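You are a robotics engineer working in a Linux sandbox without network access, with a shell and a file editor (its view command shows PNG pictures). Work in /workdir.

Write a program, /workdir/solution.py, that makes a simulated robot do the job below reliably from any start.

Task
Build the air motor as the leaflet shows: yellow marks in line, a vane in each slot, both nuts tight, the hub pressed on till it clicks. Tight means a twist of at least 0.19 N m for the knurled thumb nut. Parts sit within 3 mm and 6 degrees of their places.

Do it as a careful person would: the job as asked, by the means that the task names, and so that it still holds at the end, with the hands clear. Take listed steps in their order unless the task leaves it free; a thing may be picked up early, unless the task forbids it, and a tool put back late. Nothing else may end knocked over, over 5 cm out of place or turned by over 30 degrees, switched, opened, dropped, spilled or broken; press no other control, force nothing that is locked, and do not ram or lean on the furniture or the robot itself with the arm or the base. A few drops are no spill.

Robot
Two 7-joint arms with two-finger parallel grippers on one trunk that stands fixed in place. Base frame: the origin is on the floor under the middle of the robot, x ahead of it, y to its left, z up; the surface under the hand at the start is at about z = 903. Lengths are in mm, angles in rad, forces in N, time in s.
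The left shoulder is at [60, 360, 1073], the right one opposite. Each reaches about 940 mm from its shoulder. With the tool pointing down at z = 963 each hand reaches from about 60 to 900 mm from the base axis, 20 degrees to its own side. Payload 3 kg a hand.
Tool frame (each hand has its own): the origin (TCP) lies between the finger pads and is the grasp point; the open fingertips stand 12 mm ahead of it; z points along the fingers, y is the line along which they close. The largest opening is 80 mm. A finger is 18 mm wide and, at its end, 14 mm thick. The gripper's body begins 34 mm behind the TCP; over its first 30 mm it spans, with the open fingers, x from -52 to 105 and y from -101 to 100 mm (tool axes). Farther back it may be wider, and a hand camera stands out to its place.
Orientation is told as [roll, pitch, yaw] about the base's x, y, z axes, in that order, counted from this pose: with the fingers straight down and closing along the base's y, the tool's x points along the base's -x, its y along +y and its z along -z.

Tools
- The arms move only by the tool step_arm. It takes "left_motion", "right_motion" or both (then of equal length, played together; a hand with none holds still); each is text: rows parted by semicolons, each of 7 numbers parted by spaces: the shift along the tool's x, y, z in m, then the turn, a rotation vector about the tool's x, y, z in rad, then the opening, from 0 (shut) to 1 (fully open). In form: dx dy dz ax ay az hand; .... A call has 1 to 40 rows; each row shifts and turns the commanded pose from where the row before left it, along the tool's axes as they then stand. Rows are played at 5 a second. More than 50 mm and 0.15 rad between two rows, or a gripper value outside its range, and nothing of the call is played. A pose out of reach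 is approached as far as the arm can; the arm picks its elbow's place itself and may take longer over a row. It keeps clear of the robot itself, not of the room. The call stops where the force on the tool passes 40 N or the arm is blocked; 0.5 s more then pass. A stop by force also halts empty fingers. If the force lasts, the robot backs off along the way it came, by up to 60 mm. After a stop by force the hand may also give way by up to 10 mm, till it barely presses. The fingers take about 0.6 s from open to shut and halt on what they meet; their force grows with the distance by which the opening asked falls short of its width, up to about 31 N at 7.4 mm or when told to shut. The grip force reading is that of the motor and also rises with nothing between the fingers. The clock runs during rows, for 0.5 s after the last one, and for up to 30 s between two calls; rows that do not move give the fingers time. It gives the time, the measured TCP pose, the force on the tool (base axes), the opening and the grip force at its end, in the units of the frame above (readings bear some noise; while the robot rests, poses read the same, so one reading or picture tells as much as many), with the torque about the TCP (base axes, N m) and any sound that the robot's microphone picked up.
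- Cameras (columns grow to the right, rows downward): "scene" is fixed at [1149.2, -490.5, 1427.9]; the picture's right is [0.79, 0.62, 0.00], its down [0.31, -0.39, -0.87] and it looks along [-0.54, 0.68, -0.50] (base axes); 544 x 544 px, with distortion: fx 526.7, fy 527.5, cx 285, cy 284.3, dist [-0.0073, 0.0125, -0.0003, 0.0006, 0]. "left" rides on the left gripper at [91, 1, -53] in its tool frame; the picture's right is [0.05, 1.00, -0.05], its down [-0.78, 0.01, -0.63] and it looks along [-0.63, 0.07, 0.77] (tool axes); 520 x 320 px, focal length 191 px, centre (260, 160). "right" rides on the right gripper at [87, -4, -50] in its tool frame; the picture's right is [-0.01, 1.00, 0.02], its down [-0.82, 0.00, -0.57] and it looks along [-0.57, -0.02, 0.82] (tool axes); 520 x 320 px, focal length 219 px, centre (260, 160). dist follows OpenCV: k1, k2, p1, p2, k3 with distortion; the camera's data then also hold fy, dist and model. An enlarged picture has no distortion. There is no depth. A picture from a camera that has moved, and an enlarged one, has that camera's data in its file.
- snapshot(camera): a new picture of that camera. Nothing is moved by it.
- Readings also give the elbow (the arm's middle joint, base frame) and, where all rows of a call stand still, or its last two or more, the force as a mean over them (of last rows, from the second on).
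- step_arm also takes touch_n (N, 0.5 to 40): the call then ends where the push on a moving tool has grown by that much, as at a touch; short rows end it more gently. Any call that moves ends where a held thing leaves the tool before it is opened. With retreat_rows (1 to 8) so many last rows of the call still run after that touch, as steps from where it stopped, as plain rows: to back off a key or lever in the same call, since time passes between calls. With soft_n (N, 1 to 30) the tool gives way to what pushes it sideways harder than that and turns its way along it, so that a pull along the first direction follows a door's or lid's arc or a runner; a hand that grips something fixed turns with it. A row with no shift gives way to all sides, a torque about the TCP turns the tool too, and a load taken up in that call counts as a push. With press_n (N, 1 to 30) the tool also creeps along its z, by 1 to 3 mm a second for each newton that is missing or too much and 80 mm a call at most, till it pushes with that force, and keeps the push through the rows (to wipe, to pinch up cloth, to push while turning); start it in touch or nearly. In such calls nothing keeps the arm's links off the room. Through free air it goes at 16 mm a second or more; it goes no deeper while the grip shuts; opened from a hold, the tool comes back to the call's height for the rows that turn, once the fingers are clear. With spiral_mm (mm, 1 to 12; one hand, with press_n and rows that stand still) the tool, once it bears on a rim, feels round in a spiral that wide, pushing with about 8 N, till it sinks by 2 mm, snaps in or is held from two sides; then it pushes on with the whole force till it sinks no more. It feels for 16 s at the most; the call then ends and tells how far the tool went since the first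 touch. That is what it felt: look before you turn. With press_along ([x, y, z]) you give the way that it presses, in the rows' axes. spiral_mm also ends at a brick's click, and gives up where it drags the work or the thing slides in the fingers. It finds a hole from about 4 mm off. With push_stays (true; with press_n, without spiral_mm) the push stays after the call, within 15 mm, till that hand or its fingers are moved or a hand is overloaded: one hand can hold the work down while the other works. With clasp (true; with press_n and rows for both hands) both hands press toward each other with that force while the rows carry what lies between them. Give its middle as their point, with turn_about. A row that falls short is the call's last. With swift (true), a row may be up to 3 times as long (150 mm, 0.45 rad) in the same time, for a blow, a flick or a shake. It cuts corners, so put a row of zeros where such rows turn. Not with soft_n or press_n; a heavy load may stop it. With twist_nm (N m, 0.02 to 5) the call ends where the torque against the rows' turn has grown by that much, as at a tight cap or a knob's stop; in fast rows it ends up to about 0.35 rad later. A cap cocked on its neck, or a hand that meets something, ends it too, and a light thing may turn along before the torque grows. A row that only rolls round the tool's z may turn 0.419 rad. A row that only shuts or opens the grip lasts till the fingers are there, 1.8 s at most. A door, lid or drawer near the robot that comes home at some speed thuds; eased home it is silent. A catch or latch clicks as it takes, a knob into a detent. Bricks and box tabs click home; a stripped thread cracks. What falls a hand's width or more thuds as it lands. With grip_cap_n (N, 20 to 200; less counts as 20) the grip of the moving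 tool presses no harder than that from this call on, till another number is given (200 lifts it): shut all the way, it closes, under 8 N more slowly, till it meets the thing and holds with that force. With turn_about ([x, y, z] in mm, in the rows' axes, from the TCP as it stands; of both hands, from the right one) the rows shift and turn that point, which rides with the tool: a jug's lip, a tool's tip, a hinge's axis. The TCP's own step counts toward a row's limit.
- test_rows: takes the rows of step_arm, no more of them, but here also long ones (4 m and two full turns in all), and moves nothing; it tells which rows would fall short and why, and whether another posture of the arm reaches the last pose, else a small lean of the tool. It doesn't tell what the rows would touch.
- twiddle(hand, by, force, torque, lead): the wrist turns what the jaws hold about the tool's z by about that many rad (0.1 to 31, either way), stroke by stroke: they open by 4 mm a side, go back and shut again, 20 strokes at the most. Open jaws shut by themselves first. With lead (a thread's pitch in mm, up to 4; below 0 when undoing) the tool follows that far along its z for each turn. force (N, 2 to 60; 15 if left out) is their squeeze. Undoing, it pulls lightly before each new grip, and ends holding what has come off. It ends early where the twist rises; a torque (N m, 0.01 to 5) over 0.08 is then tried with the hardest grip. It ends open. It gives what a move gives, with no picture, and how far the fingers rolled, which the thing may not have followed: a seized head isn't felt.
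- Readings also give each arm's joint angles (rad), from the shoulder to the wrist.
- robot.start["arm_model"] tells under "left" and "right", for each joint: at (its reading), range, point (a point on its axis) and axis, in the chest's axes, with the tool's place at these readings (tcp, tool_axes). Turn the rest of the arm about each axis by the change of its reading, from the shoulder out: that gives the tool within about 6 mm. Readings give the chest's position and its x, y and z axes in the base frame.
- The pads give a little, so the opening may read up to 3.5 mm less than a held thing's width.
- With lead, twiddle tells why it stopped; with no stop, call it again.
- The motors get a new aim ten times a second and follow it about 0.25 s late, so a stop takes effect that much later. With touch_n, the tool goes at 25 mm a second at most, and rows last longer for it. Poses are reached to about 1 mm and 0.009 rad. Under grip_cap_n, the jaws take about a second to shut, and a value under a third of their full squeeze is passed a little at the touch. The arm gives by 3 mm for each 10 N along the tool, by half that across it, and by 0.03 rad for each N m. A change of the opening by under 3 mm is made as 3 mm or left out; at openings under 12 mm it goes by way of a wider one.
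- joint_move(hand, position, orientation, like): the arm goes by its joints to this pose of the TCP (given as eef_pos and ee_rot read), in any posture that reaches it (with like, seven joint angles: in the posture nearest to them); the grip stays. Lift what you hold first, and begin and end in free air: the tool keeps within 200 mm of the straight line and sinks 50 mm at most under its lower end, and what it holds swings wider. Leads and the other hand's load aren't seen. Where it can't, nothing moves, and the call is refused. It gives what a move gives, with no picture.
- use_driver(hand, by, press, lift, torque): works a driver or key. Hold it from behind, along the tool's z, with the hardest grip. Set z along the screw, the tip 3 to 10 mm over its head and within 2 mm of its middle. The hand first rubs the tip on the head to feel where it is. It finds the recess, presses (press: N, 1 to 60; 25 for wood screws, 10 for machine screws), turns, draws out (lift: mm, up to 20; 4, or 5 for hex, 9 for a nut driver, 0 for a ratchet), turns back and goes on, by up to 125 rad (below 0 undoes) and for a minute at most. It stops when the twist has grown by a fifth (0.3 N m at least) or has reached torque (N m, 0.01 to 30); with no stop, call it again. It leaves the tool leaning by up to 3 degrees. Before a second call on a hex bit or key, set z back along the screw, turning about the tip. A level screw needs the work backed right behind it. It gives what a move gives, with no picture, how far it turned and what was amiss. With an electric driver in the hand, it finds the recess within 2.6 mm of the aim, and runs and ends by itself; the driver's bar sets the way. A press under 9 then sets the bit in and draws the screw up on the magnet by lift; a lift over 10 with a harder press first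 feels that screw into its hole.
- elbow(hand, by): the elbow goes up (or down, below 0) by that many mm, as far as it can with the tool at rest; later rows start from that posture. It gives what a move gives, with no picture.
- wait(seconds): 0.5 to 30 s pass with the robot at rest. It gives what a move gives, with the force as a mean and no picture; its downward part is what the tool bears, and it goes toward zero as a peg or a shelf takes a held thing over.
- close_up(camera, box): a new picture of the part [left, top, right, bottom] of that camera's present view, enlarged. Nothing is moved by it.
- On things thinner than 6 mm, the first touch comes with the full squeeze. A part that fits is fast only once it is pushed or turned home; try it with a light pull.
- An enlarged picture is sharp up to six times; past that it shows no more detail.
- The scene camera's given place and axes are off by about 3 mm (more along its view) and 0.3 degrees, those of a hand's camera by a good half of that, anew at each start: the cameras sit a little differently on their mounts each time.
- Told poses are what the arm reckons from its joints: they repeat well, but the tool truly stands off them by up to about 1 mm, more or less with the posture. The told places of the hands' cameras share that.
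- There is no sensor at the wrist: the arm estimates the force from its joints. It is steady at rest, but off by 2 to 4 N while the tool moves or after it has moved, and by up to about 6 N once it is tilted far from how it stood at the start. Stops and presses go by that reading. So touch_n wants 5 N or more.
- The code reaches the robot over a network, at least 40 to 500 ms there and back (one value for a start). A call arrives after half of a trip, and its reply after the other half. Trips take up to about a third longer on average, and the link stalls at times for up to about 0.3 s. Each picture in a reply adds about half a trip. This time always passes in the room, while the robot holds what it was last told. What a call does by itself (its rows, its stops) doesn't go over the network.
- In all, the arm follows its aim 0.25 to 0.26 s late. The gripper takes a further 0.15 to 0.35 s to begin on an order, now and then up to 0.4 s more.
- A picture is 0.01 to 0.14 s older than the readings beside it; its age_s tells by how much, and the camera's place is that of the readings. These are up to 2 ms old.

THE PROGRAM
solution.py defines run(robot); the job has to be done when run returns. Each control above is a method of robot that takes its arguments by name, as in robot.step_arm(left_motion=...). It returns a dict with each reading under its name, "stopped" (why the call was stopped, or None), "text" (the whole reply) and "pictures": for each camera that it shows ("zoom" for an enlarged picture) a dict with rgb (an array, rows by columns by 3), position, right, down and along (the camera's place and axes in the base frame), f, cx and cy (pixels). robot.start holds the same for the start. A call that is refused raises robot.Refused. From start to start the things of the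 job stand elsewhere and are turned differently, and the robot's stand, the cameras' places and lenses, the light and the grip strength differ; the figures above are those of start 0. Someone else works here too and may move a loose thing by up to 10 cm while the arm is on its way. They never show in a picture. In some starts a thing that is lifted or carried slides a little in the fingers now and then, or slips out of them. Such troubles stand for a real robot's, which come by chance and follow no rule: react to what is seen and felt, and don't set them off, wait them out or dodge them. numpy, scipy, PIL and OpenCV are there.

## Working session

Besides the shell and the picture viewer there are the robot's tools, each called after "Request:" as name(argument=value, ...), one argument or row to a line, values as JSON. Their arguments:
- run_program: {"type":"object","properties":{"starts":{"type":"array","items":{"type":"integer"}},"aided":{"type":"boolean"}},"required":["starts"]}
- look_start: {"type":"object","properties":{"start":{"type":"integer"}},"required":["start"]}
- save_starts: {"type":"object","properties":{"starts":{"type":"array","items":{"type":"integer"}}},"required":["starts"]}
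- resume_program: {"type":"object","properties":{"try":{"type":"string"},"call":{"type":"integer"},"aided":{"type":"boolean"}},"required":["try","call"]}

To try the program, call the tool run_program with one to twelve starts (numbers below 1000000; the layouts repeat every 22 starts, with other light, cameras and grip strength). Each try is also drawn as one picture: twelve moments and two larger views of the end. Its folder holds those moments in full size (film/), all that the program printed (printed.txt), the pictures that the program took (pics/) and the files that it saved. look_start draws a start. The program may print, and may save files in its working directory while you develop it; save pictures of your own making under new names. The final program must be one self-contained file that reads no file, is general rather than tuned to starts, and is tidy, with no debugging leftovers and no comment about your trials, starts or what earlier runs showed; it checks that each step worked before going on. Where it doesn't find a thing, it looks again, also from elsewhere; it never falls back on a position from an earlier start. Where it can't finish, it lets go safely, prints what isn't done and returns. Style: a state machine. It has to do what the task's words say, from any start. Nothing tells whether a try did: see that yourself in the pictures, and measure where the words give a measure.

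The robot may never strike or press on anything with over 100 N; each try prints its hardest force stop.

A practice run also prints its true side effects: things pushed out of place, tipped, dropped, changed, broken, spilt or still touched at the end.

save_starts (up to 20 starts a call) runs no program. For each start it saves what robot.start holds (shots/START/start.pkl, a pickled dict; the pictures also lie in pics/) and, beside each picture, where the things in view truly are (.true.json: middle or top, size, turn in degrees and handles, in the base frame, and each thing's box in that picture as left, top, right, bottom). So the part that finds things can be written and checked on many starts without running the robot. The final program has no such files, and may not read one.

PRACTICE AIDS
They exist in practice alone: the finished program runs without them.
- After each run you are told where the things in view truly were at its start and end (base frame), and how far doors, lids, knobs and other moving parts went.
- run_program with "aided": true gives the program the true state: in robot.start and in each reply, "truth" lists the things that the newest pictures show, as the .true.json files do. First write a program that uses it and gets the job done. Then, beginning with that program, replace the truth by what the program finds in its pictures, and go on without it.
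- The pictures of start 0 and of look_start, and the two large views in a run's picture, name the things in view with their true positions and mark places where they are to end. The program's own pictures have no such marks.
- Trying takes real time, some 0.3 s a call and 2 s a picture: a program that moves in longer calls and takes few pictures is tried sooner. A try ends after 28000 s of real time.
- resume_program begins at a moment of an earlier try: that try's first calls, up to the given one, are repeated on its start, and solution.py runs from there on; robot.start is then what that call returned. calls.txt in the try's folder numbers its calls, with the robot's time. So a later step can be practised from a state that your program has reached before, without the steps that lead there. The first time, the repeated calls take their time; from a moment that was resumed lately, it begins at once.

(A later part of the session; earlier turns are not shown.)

```bash
cd /workdir && cat src/c_vision.py src/e_arm.py
```

```text
# ---------------------------------------------------------------- pictures


def camera_pose(picture):
    pose = shift(*picture["position"])
    left, _, right = np.linalg.svd(np.column_stack([picture[k] for k in ("right", "down", "along")]))
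    pose[:3, :3] = left @ right
    return pose


def sample(image, pixels):
    """The image's values at an array of pixels (rows by columns by 2)."""
    pixels = pixels.astype(np.float32)
    return cv2.remap(image, pixels[..., 0], pixels[..., 1], cv2.INTER_LINEAR, borderMode=cv2.BORDER_REPLICATE)


class View:
    """A picture, the place of its camera, and the things known to stand in its way."""

    DIRECTIONS = 12

    def __init__(self, picture, pose, screens=()):
        self.pose, self.eye, self.screens = pose, pose[:3, 3], list(screens)
        self.focal = picture["f"]
        self.centre = np.array([picture["cx"], picture["cy"]]) - 0.5
        self.rgb = cv2.GaussianBlur(picture["rgb"].astype(np.float32), (0, 0), 0.8)
        self.size = np.array(self.rgb.shape[1::-1])
        gx, gy = (cv2.Scharr(self.rgb, -1, *order, scale=1 / 32) for order in ((1, 0), (0, 1)))
        tensor = np.dstack([(gx * gx).sum(2), (gx * gy).sum(2), (gy * gy).sum(2)])
        grain = float(np.percentile(tensor[..., 0] + tensor[..., 2], 35))
        self.tensor = tensor / (6 * grain + 2.0)
        self.maps, self.grey = {}, None

    def project(self, points):
        local = (points - self.eye) @ self.pose[:3, :3]
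        return local[..., :2] / np.maximum(local[..., 2:], 1.0) * self.focal + self.centre

    def inside(self, pixels, border=3):
        return ((pixels > border) & (pixels < self.size - 1 - border)).all(-1)

    def pixels_per_mm(self, point):
        return self.focal / np.maximum((point - self.eye) @ self.pose[:3, 2], 1.0)

    def unscreened(self, points, others=()):
        """Which points are in sight. The others count as a little lower, so that what is let into them shows."""
        clear = np.ones(len(points), bool)
        for shape, pose in self.screens + [(shape, raised(pose, -2.5)) for shape, pose in others]:
            back = inverse(pose)
            local, eye = carry(back, points), carry(back, self.eye)
            rays = unit(local - eye)
            near = np.linalg.norm(np.cross(rays, shape.middle - eye), axis=1) < shape.reach + 1
            if near.any():
                clear[near] &= ~shape.hides(local[near], eye, 0.4)
        return clear

    def outline(self, shape, pose, step, others=(), size=1.0):
        """A shape's edge points in sight, and the direction across each edge in the picture."""
        points, ways = shape.edges(carry(inverse(pose), self.eye) / size, step)
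        points, ways = carry(pose, points * size), ways @ pose[:3, :3].T
        run = self.project(points + 0.1 * ways) - self.project(points)
        keep = self.unscreened(points, others)
        keep &= np.linalg.norm(run, axis=1) > 0.025 * self.pixels_per_mm(pose[:3, 3])
        return points[keep], unit(run[keep])[:, ::-1] * [1, -1]

    @staticmethod
    def edge_strength(tensor, nx, ny):
        """The slope across a direction, and from 0 to 1 how clearly an edge runs along it."""
        total = tensor[..., 0] + tensor[..., 2]
        across = np.maximum(tensor[..., 0] * nx * nx + 2 * tensor[..., 1] * nx * ny + tensor[..., 2] * ny * ny, 0)
        return np.sqrt(across), np.clip((5 * across - 4 * total - 0.4) / (total + 1), 0, 1)

    def edges_near(self, pixels, normals, reach):
        """Offsets and strengths of the picture's edges along each normal."""
        steps = np.arange(-reach - 1, reach + 2)
        lines = pixels[:, None] + normals[:, None] * steps[:, None]
        beside = normals[:, None, ::-1] * [1, -1]
        tensor = sum(sample(self.tensor, lines + k * beside) for k in (-1.5, 0, 1.5)) / 3
        slope, strength = self.edge_strength(tensor, normals[:, :1], normals[:, 1:])
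        before, here, after = slope[:, :-2], slope[:, 1:-1], slope[:, 2:]
        peak = (here > before) & (here >= after)
        offsets = steps[1:-1] + peak * 0.5 * (before - after) / np.minimum(before - 2 * here + after, -1e-6)
        return offsets, peak * strength[:, 1:-1]

    def edge_maps(self, slack, point):
        """For each direction, how much likelier than by chance an edge is within slack mm of each pixel."""
        if slack not in self.maps:
            reach = int(np.clip(round(slack * self.pixels_per_mm(point)), 1, 12))
            grid = np.dstack(np.meshgrid(*map(np.arange, self.size))).astype(np.float32)
            disc = cv2.getStructuringElement(cv2.MORPH_ELLIPSE, (2 * reach + 1,) * 2)
            maps = []
            for angle in np.arange(self.DIRECTIONS) * np.pi / self.DIRECTIONS:
                normal = np.array([np.cos(angle), np.sin(angle)], np.float32)
                slope, strength = self.edge_strength(self.tensor, *normal)
                crest = (slope >= sample(slope, grid + normal)) & (slope >= sample(slope, grid - normal))
                hit = cv2.GaussianBlur(cv2.dilate(strength * crest, disc), (0, 0), 0.6 * reach)
                maps.append(100 * (hit - 0.6 * cv2.blur(hit, (8 * reach + 9,) * 2)))
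            self.maps = {slack: np.pad(np.array(maps, np.int8)[:, 1:-1, 1:-1], ((0, 0), (1, 1), (1, 1)))}
        return self.maps[slack]


def scan(shape, pose, moves, views, slack, others=(), step=2.0):
    """How well the shape's edges meet the pictures' edges, within slack mm, for each shift of the pose."""
    total, count = np.zeros(len(moves)), np.zeros(len(moves))
    middle = carry(pose, shape.middle)
    for view in views:
        share = view.inside(view.project(middle + moves), 0)
        if not share.any():
            continue
        points, normals = view.outline(shape, pose, step, others)
        maps = view.edge_maps(slack, middle)
        bins = np.rint(np.arctan2(normals[:, 1], normals[:, 0]) / np.pi * view.DIRECTIONS).astype(int) % view.DIRECTIONS
        local = ((points - view.eye) @ view.pose[:3, :3]).astype(np.float32).T
        moved = (moves[share] @ view.pose[:3, :3]).astype(np.float32).T[..., None]
        gain = np.float32(view.focal) / (local[2] + moved[2])
        column, row = (np.clip(((local[k] + moved[k]) * gain + np.float32(view.centre[k] + 0.5)).astype(np.int32),
                               0, view.size[k] - 1) for k in (0, 1))
        total[share] += maps[bins, row, column].sum(1) / 100
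        count[share] += len(points)
    return total / (count + 8)


@dataclass
class Fit:
    pose: np.ndarray
    support: float
    size: float = 1.0


def fit(shape, pose, views, spread, others=(), widths=(1.2, 0.6, 0.3, 0.15), axes=np.eye(4), size_spread=1e-6):
    """Pull the shape's edges onto the pictures' edges.

    spread: how far the pose may be off along and about the given axes (mm and rad).
    The support is the share of the edges in sight that the pictures bear out.
    """
    axes, size, support = axes[:3, :3], 1.0, 0.0
    stiffness = np.maximum([*spread, size_spread], 1e-6) ** -2.0
    moved = np.zeros(7)
    step = 1.0 if shape.reach < 45 else 2.0
    for width in widths:
        middle = carry(pose, shape.middle * size)
        measured = []
        for view in views:
            points, normals = view.outline(shape, pose, step, others, size)
            keep = view.inside(view.project(points))
            if keep.sum() < 5:
                continue
            points, normals = points[keep], normals[keep]
            pixels = view.project(points)
            pull = np.column_stack([((view.project(points + 0.01 * a) - pixels) * normals).sum(1) for a in axes.T]) * 100
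            lever = (points - middle) @ axes
            slope = np.c_[pull, np.cross(lever, pull), (lever * pull).sum(1)]
            blur = max(width * view.pixels_per_mm(middle), 0.6)
            measured.append((slope, blur, *view.edges_near(pixels, normals, int(3 * blur) + 2)))
        if not measured:
            return Fit(pose, 0.0, size)
        change = np.zeros(7)
        for _ in range(8):
            matrix, vector, borne = np.diag(stiffness), -stiffness * moved, []
            for slope, blur, offsets, strengths in measured:
                miss = (offsets - (slope @ change)[:, None]) / blur
                belief = strengths * np.exp(-0.5 * miss ** 2)
                belief /= (belief.sum(1, keepdims=True) + 0.15) * 6 * blur ** 2
                matrix += slope.T @ (slope * belief.sum(1, keepdims=True))
                vector += slope.T @ (belief * offsets).sum(1)
                borne.append((np.minimum(2 * strengths, 1) * (np.abs(miss) < 2)).max(1))
            change = np.linalg.solve(matrix, vector)
        support = float(sum(map(np.sum, borne)) / max(sum(map(len, borne)), 50))
        moved += change
        size *= 1 + change[6]
        pose = turned(pose, axes @ change[3:6])
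        pose = placed(pose, middle + axes @ change[:3] - pose[:3, :3] @ shape.middle * size)
    return Fit(pose, support, size)


# ---------------------------------------------------------------- arms


class Chain:
    """Forward and inverse kinematics of one arm, for many postures at once."""

    MARGINS = np.array([0.12, 0.12, 0.12, 0.12, 0.2, 0.15, 0.35])
    STRETCHED = 0.62

    def __init__(self, model, chest):
        self.rest = np.array(model["at"])
        self.low, self.high = np.array(model["range"]).T + [self.MARGINS, -self.MARGINS]
        self.low[3] = self.STRETCHED
        self.points = carry(chest, model["point"])
        self.axes = unit(np.array(model["axis"]) @ chest[:3, :3].T)
        self.tool = shift(*model["tcp"])
        self.tool[:3, :3] = np.array(model["tool_axes"]).T
        self.tool = chest @ self.tool
        self.shoulder = self.points[0]
        self.twists = np.zeros((7, 1, 4, 4))
        self.twists[:, 0, :3, :3] = np.cross(np.eye(3), self.axes[:, None])
        self.twists[:, 0, :3, 3] = np.cross(self.points, self.axes)

    def forward(self, joints):
        """Tool poses, and a point and the axis of each joint, for rows of joint angles."""
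        angles = (joints - self.rest).T[..., None, None]
        steps = np.eye(4) + np.sin(angles) * self.twists + (1 - np.cos(angles)) * (self.twists @ self.twists)
        poses = np.stack(list(itertools.accumulate(steps, np.matmul)), 1)
        points, axes = ((poses[..., :3, :3] @ vectors[..., None])[..., 0] for vectors in (self.points, self.axes))
        return poses[:, -1] @ self.tool, points + poses[..., :3, 3], axes

    def forearms(self, joints):
        """For each posture, a frame in the wrist whose x is the wrist's axis and whose z reaches to the elbow."""
        _, points, axes = self.forward(joints)
        frames = np.tile(np.eye(4), (len(joints), 1, 1))
        frames[:, :3, 0], frames[:, :3, 2], frames[:, :3, 3] = axes[:, 5], points[:, 3] - points[:, 5], points[:, 5]
        return frames

    def solve(self, goals, seeds, rounds=25):
        """Joint angles with the elbow up, and whether each goal is reached."""
        goals = np.asarray(goals)
        joints = np.array(np.broadcast_to(seeds, (len(goals), 7)))
        for _ in range(rounds):
            poses, points, axes = self.forward(joints)
            miss = goals[:, :3, :3] @ poses[:, :3, :3].transpose(0, 2, 1)
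            sines = miss[:, [2, 0, 1], [1, 2, 0]] - miss[:, [1, 2, 0], [2, 0, 1]]
            twist = unit(sines) * np.arctan2(np.linalg.norm(sines, axis=1), miss.trace(0, 1, 2) - 1)[:, None]
            error = np.c_[(goals - poses)[:, :3, 3] / 300, twist, -0.03 * joints[:, 2]]
            slope = np.zeros((len(goals), 7, 7))
            slope[..., :3] = np.cross(axes, poses[:, None, :3, 3] - points) / 300
            slope[..., 3:6] = axes
            slope[:, 2, 6] = 0.03
            step = np.linalg.solve(slope @ slope.transpose(0, 2, 1) + 1e-3 * np.eye(7), slope @ error[..., None])[..., 0]
            step /= np.maximum(1, np.abs(step).max(1, keepdims=True) / 0.35)
            joints = np.clip(joints + step, self.low, self.high)
        return joints, np.abs(error[:, :6]).max(1) < 0.003

    def postures(self, goals):
        """As solve, beginning from a plain posture that faces each goal."""
        goals = np.asarray(goals)
        out = goals[:, :3, 3] - self.shoulder
        bearing = np.arctan2(out[:, 1], out[:, 0])
        heading = np.arctan2(-goals[:, 0, 1] - goals[:, 1, 0], goals[:, 1, 1] - goals[:, 0, 0])
        sense = np.sign(self.axes[0, 2])
        seeds = np.tile([0.0, 0.3, 0.0, 1.7, 0.0, 1.1, 0.0], (len(goals), 1))
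        seeds[:, 0] = sense * bearing
        middle = (self.low[6] + self.high[6]) / 2
        seeds[:, 6] = middle + wrapped(sense * (bearing - heading) - middle)
        return self.solve(goals, seeds)

    def strain(self, joints):
        """A cost that grows as the arm nears the end of its reach or of a joint's range."""
        room = np.minimum(joints - self.low, self.high - joints)
        return np.maximum(0.3 - room, 0).sum(1)


class Setback(Exception):
    """A step did not work."""


class Arm:
    """One arm with its gripper and its camera. The aim is the commanded pose, to which rows add."""

    def __init__(self, robot, name):
        self.robot, self.name, self.clicks = robot, name, 0
        self.note(robot.start)
        self.aim, self.adrift, self.opening = self.pose, False, WIDEST
        chest = shift(*robot.start["chest position"])
        chest[:3, :3] = np.array(robot.start["chest axes"]).T
        self.chain = Chain(robot.start["arm_model"][name], chest)
        self.side = np.sign(self.chain.shoulder[1])
        picture = robot.start["pictures"][name]
        self.mount, self.mount_error = inverse(self.pose) @ camera_pose(picture), np.eye(4)
        self.focal, self.frame = picture["f"], np.array(picture["rgb"].shape[1::-1], float)

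    def note(self, reply):
        self.reply = reply
        roll, pitch, yaw = reply[f"{self.name}_ee_rot"]
        self.pose = shift(*reply[f"{self.name}_eef_pos"]) @ turn(z=yaw) @ turn(y=pitch) @ turn(x=roll) @ DOWN
        self.joints = np.array(reply[f"{self.name}_joint angles"])
        self.width, self.twist = reply[f"{self.name}_gripper_width"], reply[f"{self.name}_ft_torque"][2]
        self.clicks += any(line.startswith("heard") and ("click" in line or "snap" in line)
                           for line in reply.get("text", "").splitlines())

    def play(self, poses, **options):
        """Play one row for each pose; tell whether the rows ran to their end."""
        for first in range(0, len(poses), 40):
            aims, rows = [self.aim], []
            for pose in poses[first:first + 40]:
                change = inverse(aims[-1]) @ pose
                way, twist = change[:3, 3].round(1), turn_between(np.eye(4), change).round(3)
                aims.append(aims[-1] @ shift(*way) @ turn(*twist))
                rows.append(" ".join(f"{value:.4f}" for value in (*way / 1000, *twist, self.opening / WIDEST)))
            self.note(self.robot.step_arm(**{f"{self.name}_motion": ";".join(rows)}, **options))
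            self.aim, stop = aims[-1], self.reply["stopped"]
            if "press_n" in options or stop and "row's line" not in stop:
                self.aim, self.adrift = self.pose, True
            elif stop:
                nearest = min(aims, key=lambda aim: gap(aim, self.pose))
                self.aim = raised(nearest, self.pose[2, 3] - nearest[2, 3])
            if stop:
                return False
        return True

    def move(self, *goals, pace=30.0, swing=0.14, **options):
        """Go through the poses, by at most pace mm and swing rad a row."""
        poses = [self.aim]
        for goal in goals:
            poses += steps_between(poses[-1], goal, pace, swing)
        return self.play(poses[1:], **options)

    def go(self, *goals, **options):
        """Move through free air and come to rest."""
        for _ in range(3):
            if not self.move(*goals, goals[-1], **options):
                raise Setback(f"the {self.name} arm was {self.reply['stopped']}")
            astray = gap(self.aim, self.pose) > 3.5
            share = 1 if astray or self.adrift else 0.2
            self.aim = turned(shift(*share * (self.pose - self.aim)[:3, 3]) @ self.aim, share * turn_between(self.aim, self.pose))
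            self.adrift, goals = False, goals[-1:]
            if not astray:
                return
        raise Setback(f"the {self.name} arm fell short")

    def feel_down(self, goal, force=8.0, pace=2.5):
        """Go straight down until the goal or a touch that repeats; tell how far above the goal that is."""
        height = np.inf
        while not self.move(goal, pace=pace, touch_n=force) and self.pose[2, 3] < height - 0.7:
            height, pace = self.pose[2, 3], min(pace, 1.5)
        return self.pose[2, 3] - goal[2, 3]

    def push_down(self, force, rows=6, **options):
        self.play([self.aim] * rows, press_n=force, press_along=[float(v) for v in -self.aim[2, :3]], **options)

    def spin(self, angle, creep=0.0):
        """Let the fingers get to their opening, then turn clockwise about the TCP by an angle, and slowly on by creep."""
        axis, swing = (self.aim[:3, 2], 0.4) if tilt_of(self.aim) > np.pi - 0.02 else (-UP, 0.14)
        angles = np.r_[np.sign(angle) * spread_over(0, abs(angle), swing), angle + spread_over(0, creep, 0.03)]
        if not self.play([turned(self.aim, part * axis) for part in angles]):
            raise Setback(f"the {self.name} hand was {self.reply['stopped']}")

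    def set_opening(self, opening):
        self.opening = opening
        self.play([self.aim] * (2 + int(abs(opening - self.width) / 25)))

    def lift(self, height):
        self.go(raised(self.aim, height), pace=7)

    def twiddle(self, **options):
        self.note(self.robot.twiddle(hand=self.name, **options))
        self.aim, self.adrift, self.opening = self.pose, True, min(self.width, WIDEST)

    def view_of(self, picture):
        self.pose = camera_pose(picture) @ inverse(self.mount)
        return View(picture, self.pose @ self.mount_error @ self.mount, [(fingers(round(self.width)), self.pose)])

    def wide_view(self):
        return self.view_of(self.robot.snapshot(camera=self.name)["pictures"][self.name])

    def close_view(self, point, span):
        """An enlarged picture that takes in span mm round a point."""
        local = carry(inverse(self.pose @ self.mount), point)
        gain = self.focal / max(local[2], 1.0)
        half = self.frame / 2 * np.clip(span * gain / self.frame[1], 1 / 6, 1)
        middle = np.clip(self.frame / 2 + local[:2] * gain, half, self.frame - half)
        box = [float(v) for v in (*(middle - half), *(middle + half))]
        return self.view_of(self.robot.close_up(camera=self.name, box=box)["pictures"]["zoom"])

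    def calibrate(self):
        """Find where the camera truly sits, from how it sees the open fingertips."""
        view = self.close_view(carry(self.pose, [5, 0, 0]), 74)
        view.screens = []
        tool, tips = self.pose, fingertip_edges(WIDEST)
        moves = lattice((8.1, 8.1, 8.1), 0.8)
        guess = shift(*moves[scan(tips, tool, moves, [view], 0.6, step=1.0).argmax()]) @ tool
        found = fit(tips, guess, [view], (2, 2, 2, 0.002, 0.002, 0.002), widths=(0.8, 0.4, 0.2, 0.15))
        if found.support < 0.55:
            raise Setback(f"the {self.name} camera does not show its fingertips clearly")
        self.mount_error = inverse(found.pose) @ tool @ self.mount_error
```

```bash
cd /workdir && cat src/f_plan.py
```

```text
# ---------------------------------------------------------------- planning


@dataclass
class Hold:
    """A way to take a part."""
    side: np.ndarray  # the turn that brings the closing line onto the part's y
    width: float
    points: list  # where the pads may meet the part, the better places first
    depths: tuple  # how far down the pads that may be, the better ones first
    play: float  # by how much one pad may sit higher on the part, and the other lower
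    cost: float = 0.0
    widest_lean: float = np.pi
    skews: tuple = (0, 15, 30, 45)  # by how many degrees the hand may be turned off the hold as it closes


AS_IT_IS, CROSSWISE, BACKWARD = turn(), turn(z=np.pi / 2), turn(z=np.pi)
ENDWISE = turn(x=np.pi / 2), turn(x=-np.pi / 2)
HOLDS = {
    "bearing": [Hold(AS_IT_IS, 27.8, [(0, 0, 5.9)], (9.2, 10.0), 2.0),
                Hold(AS_IT_IS, 27.8, [(2.5, 0, 6.5), (-2.5, 0, 6.5)], (10.0,), 1.0, 0.4)],
    "rotor": [Hold(AS_IT_IS, 12.0, [(0, 0, 63), (0, 0, 69)], (3.0,), 2.0),
              Hold(AS_IT_IS, 39.8, [(0, 0, z) for z in (29, 38, 21, 14)], (4.0, 7.0), 4.5, 2.0)],
    "cylinder": [hold for half in (AS_IT_IS, BACKWARD) for hold in (
        Hold(half, 56.0, [(0, 0, 35.7)], (5.0, 8.0), 2.0),
        Hold(half, 56.0, [(0, 0, 31)], (4.0,), 6.0, 0.5),
        Hold(half, 56.0, [(0, 0, 20)], (8.0,), 8.0, 2.0),
        Hold(half @ ENDWISE[0], 39.7, [(0, 10, 20), (0, -10, 20)], (8.0,), 6.0, 2.0),
        Hold(half @ CROSSWISE, 32.0, [(36.2, 2.3, 32), (-36.2, 2.3, 32)], (2.0,), 4.5, 2.5, np.radians(31), (0,)),
        Hold(half @ CROSSWISE, 33.0, [(35.6, 2.3, 39.7), (-35.6, 2.3, 39.7)], (1.0,), 4.5, 3.0, np.radians(55), (0,)))],
    "vane": [Hold(AS_IT_IS, 3.9, [(3.5, 0, 35), (-3.5, 0, 35)], (7.0, 9.0), 1.0),
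             Hold(CROSSWISE, 12.3, [(0, y, 32) for y in (0, 4, -4)], (7.0, 10.5), 2.0, 2.0)],
    "plate": [Hold(AS_IT_IS, 56.0, [(x, 0, 7.5) for x in (0, 12, -12)], (6.0, 8.5), 4.0)],
    "nut": [Hold(AS_IT_IS, 23.2, [(0, 0, 10.5)], (4.0, 6.5, 8.5), 3.5),
            Hold(AS_IT_IS, 23.2, [(0, 0, 14.5), (4, 0, 11), (-4, 0, 11)], (6.5, 9.5), 3.5, 1.0),
            *(Hold(CROSSWISE @ side, 15.7, [(0, 0, 7.8)], (7.0, 10.5), 2.0, 2.0, 0) for side in ENDWISE)],
    "hub": [Hold(AS_IT_IS, 21.9, [(0, 0, z) for z in (15, 20, 8)], (4.0, 6.5, 8.5), 4.5),
            *(Hold(CROSSWISE @ side, 29.75, [(0, y, 14.9) for y in (0, 4, -4)], (4.0, 7.0), 3.0, 2.0, 0) for side in ENDWISE)],
}
ROUND = ("bearing", "rotor", "nut", "hub")
LEANS = np.radians(np.arange(-180, 180, 7.5))
ROLLS = np.radians([0, 4, -4, 8, -8, 12, -12, 16, -16, 22, -22])
STEEPEST_LEAN, STEEPEST_ROLL = np.radians(76), np.radians(25)
HOVER, ALOFT = 35.0, 1290.0


@dataclass
class Grip:
    """The tool's pose in the part's frame."""
    pose: np.ndarray
    width: float
    depth: float
    steepest_roll: float
    skew: float
    opening: int
    cost: float

    @property
    def release(self):
        return max(round(self.width) + 7, 13)


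@dataclass
class Goals:
    """Poses in which a part may be let go, their costs, and the height from which it is lowered to them."""
    poses: np.ndarray
    costs: np.ndarray
    rise: float
    on_motor: bool = False
    steepest: float = STEEPEST_LEAN


@dataclass
class Reach:
    """One way for an arm to take up a pose."""
    cost: float
    index: int = 0
    pose: np.ndarray = None
    joints: np.ndarray = None


@dataclass
class Plan:
    cost: float
    arm: Arm
    grip: Grip
    pick: Reach
    likeness: np.ndarray  # the turn of the part about its own axis for which grip and goals are given
    goals: Goals
    offers: int = 0


@lru_cache(maxsize=None)
def grips_of(kind, shape, size):
    grips = []
    for hold in HOLDS[kind]:
        width, leans = hold.width * size, LEANS[np.abs(LEANS) <= hold.widest_lean]
        for (i, point), (k, depth), lean in itertools.product(enumerate(hold.points), enumerate(hold.depths), leans):
            pose = shift(*np.array(point) * size) @ hold.side @ turn(y=lean) @ DOWN @ shift(z=-depth)
            skin = carry(inverse(pose), shape.skin)
            behind = skin[skin[:, 2] < -30]
            if not len(behind) or all(block.distance(behind).min() > 3 for block in PALM.blocks):
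                for skew in np.radians(hold.skews):
                    span = min(1.1 * (width + 22 * np.sin(skew)) / np.cos(skew), 2 * shape.reach)
                    if span < WIDEST - 7:
                        grips.append(Grip(pose, width, depth, 2 * hold.play / hold.width, skew, min(round(span) + 11, WIDEST),
                                          hold.cost + 0.15 * ((i + 1) // 2) + 0.2 * k + 12 * skew))
    return grips


def likenesses(kind, pose):
    """The poses that a hand cannot tell from this one."""
    if kind in ROUND and np.sin(tilt_of(pose)) > 0.1:
        pose = pose @ turn(z=yaw_of(pose[2, :3]))
    return pose @ spins(36 if kind in ROUND else 1 if kind == "cylinder" else 2)


def slant_cost(poses, steepest=STEEPEST_LEAN):
    lean = np.pi - tilt_of(poses)
    fair = (lean < steepest) & (np.abs(poses[..., 2, 1]) < np.sin(STEEPEST_ROLL))
    return np.where(fair, 0.5 * lean + 2 * lean ** 2, np.inf)


class Site:
    """Rates poses of the tool near one place by their clearance and by how easily an arm reaches them."""

    # What it costs when a part of the hand has less than this room to the side and below; whether clutter counts.
    CLEARANCES = [("wrist", 16, 8, np.inf, True), ("palm", 4, 2, np.inf, True), ("fingers", 0.9, 0, np.inf, False),
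                  ("fingers", 4, -25, np.inf, True), ("fingers", 2.5, -SMUDGE, 1.5, True),
                  ("fingers", 2, 0, 0.6, False), ("fingers", 4.5, 0, 0.3, False),
                  ("palm", 8, 5, 0.4, True), ("palm", 16, 10, 0.15, True), ("wrist", 35, 20, 0.3, True)]
    SPANS = {"fingers": 130, "palm": 260, "wrist": 400}
    FOREARM = np.array(list(itertools.product((-45, 0, 45), (0,), np.linspace(0, 0.6, 5))))

    def __init__(self, bench, centre, without=None):
        self.tests = [(part, Relief(bench, centre, self.SPANS[part], side, without, cluttered), below, cost)
                      for part, side, below, cost, cluttered in self.CLEARANCES]
        self.for_forearm = Relief(bench, centre, 600, 45.0, without)

    def crowding(self, poses, opening, steepest=STEEPEST_LEAN):
        costs = slant_cost(poses, steepest)
        shapes = {"fingers": fingers(opening), "palm": PALM, "wrist": WRIST}
        for part, relief, below, cost in self.tests:
            free = np.isfinite(costs)
            costs[free] += np.where(relief.headroom(poses[free], shapes[part].skin) < below, cost, 0)
        return costs

    def rate(self, arm, poses, costs, rise):
        """The costs with the arm's effort added, to reach each pose and rise mm higher; and its postures up there."""
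        wrists = poses[:, :3, 3] - 210 * poses[:, :3, 2]
        costs = np.where(np.linalg.norm(wrists - arm.chain.shoulder, axis=1) < 815, costs, np.inf)
        chosen = np.argsort(costs)[:min(np.isfinite(costs).sum(), 150)]
        efforts, postures = np.full(len(poses), np.inf), np.zeros((len(poses), 7))
        if len(chosen):
            joints, reached = arm.chain.postures(np.vstack([raised(poses[chosen], rise), poses[chosen]]))
            reached &= self.for_forearm.headroom(arm.chain.forearms(joints), self.FOREARM) > 65
            effort = arm.chain.strain(joints) + 0.02 * np.abs(joints - arm.joints).sum(1)
            efforts[chosen], postures[chosen] = np.where(reached, effort, np.inf).reshape(2, -1).max(0), joints[:len(chosen)]
        return costs + efforts, postures

    def best_reach(self, arm, poses, costs, rise):
        costs, postures = self.rate(arm, poses, costs, rise)
        best = costs.argmin()
        return Reach(costs[best], best, poses[best], postures[best])


class Planner:
    """Finds an arm and a grip to take one thing somewhere."""

    def __init__(self, bench, arms, thing):
        self.bench, self.arms, self.thing = bench, arms, thing
        self.grips, self.site = grips_of(thing.kind, thing.shape, bench.size), Site(bench, thing.middle, thing)
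        self.likenesses, self.picks = likenesses(thing.kind, thing.pose), {}
        self.approaches = [self.rolled(grip) for grip in self.grips]

    def rolled(self, grip):
        """The tool's poses for a grip, also those in which it is rolled a little off it, and what that costs."""
        rolls, skews = ROLLS[np.abs(ROLLS) <= grip.steepest_roll], {grip.skew, -grip.skew}
        pads = self.likenesses[:, None, None] @ grip.pose @ shift(z=grip.depth)
        poses = np.array([[turn(z=skew)] for skew in skews]) @ pads @ [turn(x=roll) for roll in rolls]
        poses[..., 3] = pads[..., 3]
        return poses.reshape(-1, 4, 4) @ shift(z=-grip.depth), np.tile(5 * np.abs(rolls), len(pads) * len(skews))

    def pick(self, index):
        """Each arm's best reach to take the thing with one of the grips."""
        if index not in self.picks:
            poses, costs = self.approaches[index]
            costs = costs + self.site.crowding(poses, self.grips[index].opening)
            self.picks[index] = [self.site.best_reach(arm, poses, costs, HOVER) for arm in self.arms]
        return self.picks[index]

    def plan(self, goals):
        """The best plan that takes the thing to one of the goals, or None."""
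        places = goals.poses @ np.array([grip.pose for grip in self.grips])[:, None]
        bounds = (slant_cost(places, goals.steepest) + goals.costs).min(1)
        bounds += [grip.cost + (slant_cost(poses) + costs).min() for grip, (poses, costs) in zip(self.grips, self.approaches)]
        site, best, limit = Site(self.bench, goals.poses[0, :3, 3], self.thing), None, np.inf
        for index in np.argsort(bounds):
            if bounds[index] >= limit:
                break
            grip = self.grips[index]
            for arm, pick in zip(self.arms, self.pick(index)):
                if np.isinf(pick.cost):
                    continue
                costs = site.crowding(places[index], grip.release, goals.steepest) + goals.costs
                cost = grip.cost + pick.cost + site.best_reach(arm, places[index], costs, goals.rise).cost
                if cost < (best.cost if best else np.inf):
                    likeness = self.likenesses[pick.index * len(self.likenesses) // len(self.approaches[index][0])]
                    best = Plan(cost, arm, grip, pick, inverse(self.thing.pose) @ likeness, goals)
                    limit = min(cost, bounds[index] + 1)
        return best


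def free_spots(bench, arms, thing):
    """Places on the board with room round them and in easy reach, the best first."""
    spots = carry(bench.at(*BOARD_CENTRE), lattice((*BOARD_HALF * bench.size, 0), 6))
    taken = np.vstack([bench.clutter, *(other.skin for other in bench.things if other is not thing)])
    room = np.minimum(cKDTree(taken[:, :2]).query(spots[:, :2])[0], -bench.beyond_board(spots))
    stretch = np.min([np.linalg.norm((spots - arm.chain.shoulder)[:, :2], axis=1) for arm in arms], axis=0)
    merits = np.minimum(room, thing.shape.reach + 20) * np.clip((850 - stretch) / 250, 0, 1)
    return spots[peaks(spots, merits, 60, 3)]


def resting_places(bench, arms, thing, attitude):
    """The goals at which a thing can be set down on the board in a given attitude, and be taken again to right it."""
    tips = np.radians([0, 10, -10, 20, -20] if thing.kind in ("nut", "hub") else [0])
    turns = [(spin @ attitude @ half @ turn(y=tip), 2.5 * abs(tip))
             for spin in spins(24) for half in spins(1 + (thing.kind in ROUND and attitude[2, 2] < 0.9)) for tip in tips]
    retakes = np.array([turn(z=yaw_of(pose[:3, 2])) @ turn(y=tilt_of(attitude) / 2) @ DOWN for pose, _ in turns])
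    for spot in free_spots(bench, arms, thing):
        poses = np.array([resting(thing.shape, pose, spot) for pose, _ in turns])
        costs = np.array([cost for _, cost in turns])
        costs[Relief(bench, spot, 130, 4.0, thing).headroom(poses, thing.shape.skin) < -1] = np.inf
        if abs(attitude[2, 2]) < 0.8:
            site, tools = Site(bench, spot, thing), shift(*spot + 18 * UP) @ retakes
            costs = np.min([site.rate(arm, tools, costs + site.crowding(tools, 40), HOVER)[0] for arm in arms], axis=0)
        yield Goals(poses, costs, 20)


def plan_delivery(bench, arm, thing, held, opening, goals):
    """The best reach that brings a thing, held as it is, to one of the goals or a little above, and its rise."""
    site, ways = Site(bench, goals.poses[0, :3, 3], thing), []
    for extra in (0, 2, 5, 10):
        tools = raised(goals.poses, extra) @ inverse(held)
        costs = site.crowding(tools, opening, goals.steepest + 0.1) + goals.costs + 0.3 * extra
        ways.append((site.best_reach(arm, tools, costs, goals.rise - extra), goals.rise - extra))
    return min(ways, key=lambda way: way[0].cost)


def sweep(arm, goal, joints):
    """The poses and postures that the arm passes as its joints go evenly to those of a goal."""
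    count = int(max(np.abs(joints - arm.joints).max() / 0.12, length((goal - arm.pose)[:3, 3]) / 28)) + 2
    shares = np.linspace(0, 1, count)
    postures = arm.joints + shares[:, None] * (joints - arm.joints)
    path = arm.chain.forward(postures)[0]
    slips = np.array([np.r_[(true - told)[:3, 3], turn_between(told, true)]
                      for told, true in ((path[0], arm.aim), (path[-1], goal))])
    slips = np.c_[1 - shares, shares] @ slips
    return np.array([shift(*slip[:3]) @ turned(pose, slip[3:]) for pose, slip in zip(path, slips)]), postures


def travel(bench, arm, goal, joints, load=None):
    """Take the tool to a pose, along the sweep of the joints but over low things and round tall ones."""
    plain, postures = sweep(arm, goal, joints)
    bulk = np.vstack([fingers(round(arm.width)).skin[::3], fingers(round(arm.opening)).skin[::3], PALM.skin, WRIST.skin])
    if load:
        bulk = np.vstack([bulk, carry(inverse(arm.pose), load.skin)])
    parts, whole = (Relief(bench, bench.base.middle, 900, 20.0, load, cluttered) for cluttered in (False, True))
    lengthwise = bench.base.pose[:3, 0]
    inward = np.clip((bench.base.middle - plain[:, :3, 3]) @ lengthwise / 150, -1, 1)[:, None] * lengthwise
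    routes = []
    for sidesteps in itertools.product((0, 40, 80, 120), repeat=2):
        path = plain.copy()
        path[:, :3, 3] += np.linspace(*sidesteps, len(path))[:, None] * inward
        legs = [[placed(plain[k], point) for point in np.linspace(plain[k, :3, 3], path[k, :3, 3], 4)] for k in (0, -1)]
        room = whole.headroom(path, bulk)
        room[[0, -1]] = np.minimum(room[[0, -1]], [parts.headroom(np.array(leg), bulk).min() for leg in legs])
        heights = path[:, 2, 3] + np.maximum(14 - room, 0)
        heights = np.max([heights, np.r_[heights[1:], 0], np.r_[0, heights[:-1]]], axis=0)
        path[:, 2, 3] = np.minimum(np.maximum.accumulate(heights), np.maximum.accumulate(heights[::-1])[::-1])
        climbs = (path - plain)[:, 2, 3]
        routes.append((climbs.max() + climbs[0] + climbs[-1] + 0.7 * sum(sidesteps), path))
    path = min(routes, key=lambda route: route[0])[1]
    for _ in range(12):
        postures, reached = arm.chain.solve(path, postures, rounds=12)
        if reached.all():
            break
        path[~reached, :2, 3] += 6 * unit(arm.chain.shoulder[:2] - path[~reached, :2, 3])
    corners = [raised(plain[k], (path[k] - plain[k])[2, 3]) for k in (0, -1)]
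    out, back = ([corner] if gap(corner, path[k]) > 30 else [] for corner, k in zip(corners, (0, -1)))
    arm.go(*out, *path, *back, goal)


def plan_look(bench, arms, at_hand, thing, point, distance, earlier):
    """An arm and a reach that have a point of a thing in plain sight, from another side than the earlier views."""
    turns = np.vstack([spins(24) @ DOWN @ turn(y=pitch) for pitch in np.radians([0, 15, -15, 30, -30, 45, -45])])
    sights = np.array([stretch * np.array([aside, -0.25, 1]) for stretch in (1, 1.5, 2.2) for aside in (0, -0.5, 0.5)])
    site, ways = Site(bench, point), []
    for arm in arms:
        poses = np.vstack([shift(*point) @ turns @ shift(*-sight) for sight in carry(arm.mount, distance * sights)])
        eyes = (poses @ arm.mount)[:, :3, 3]
        rays = unit(eyes - point)
        costs = site.crowding(raised(poses, -30), WIDEST) + 2 * (sights[:, 2] - 1).repeat(len(turns))
        costs += 0.3 * (arm is not at_hand) + 3 * np.abs(rays[:, 2] - 0.86)
        for view in earlier:
            costs += 8 * np.maximum(rays @ unit(view.eye - point) - 0.72, 0)
        for (shape, pose), margin in itertools.product(bench.others(thing), (2, 7)):
            costs += 0.4 * shape.hides(carry(inverse(pose), eyes), carry(inverse(pose), point + 1.5 * margin * UP), margin)
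        ways.append((arm, site.best_reach(arm, poses, costs, 0)))
    return min(ways, key=lambda way: way[1].cost)
```

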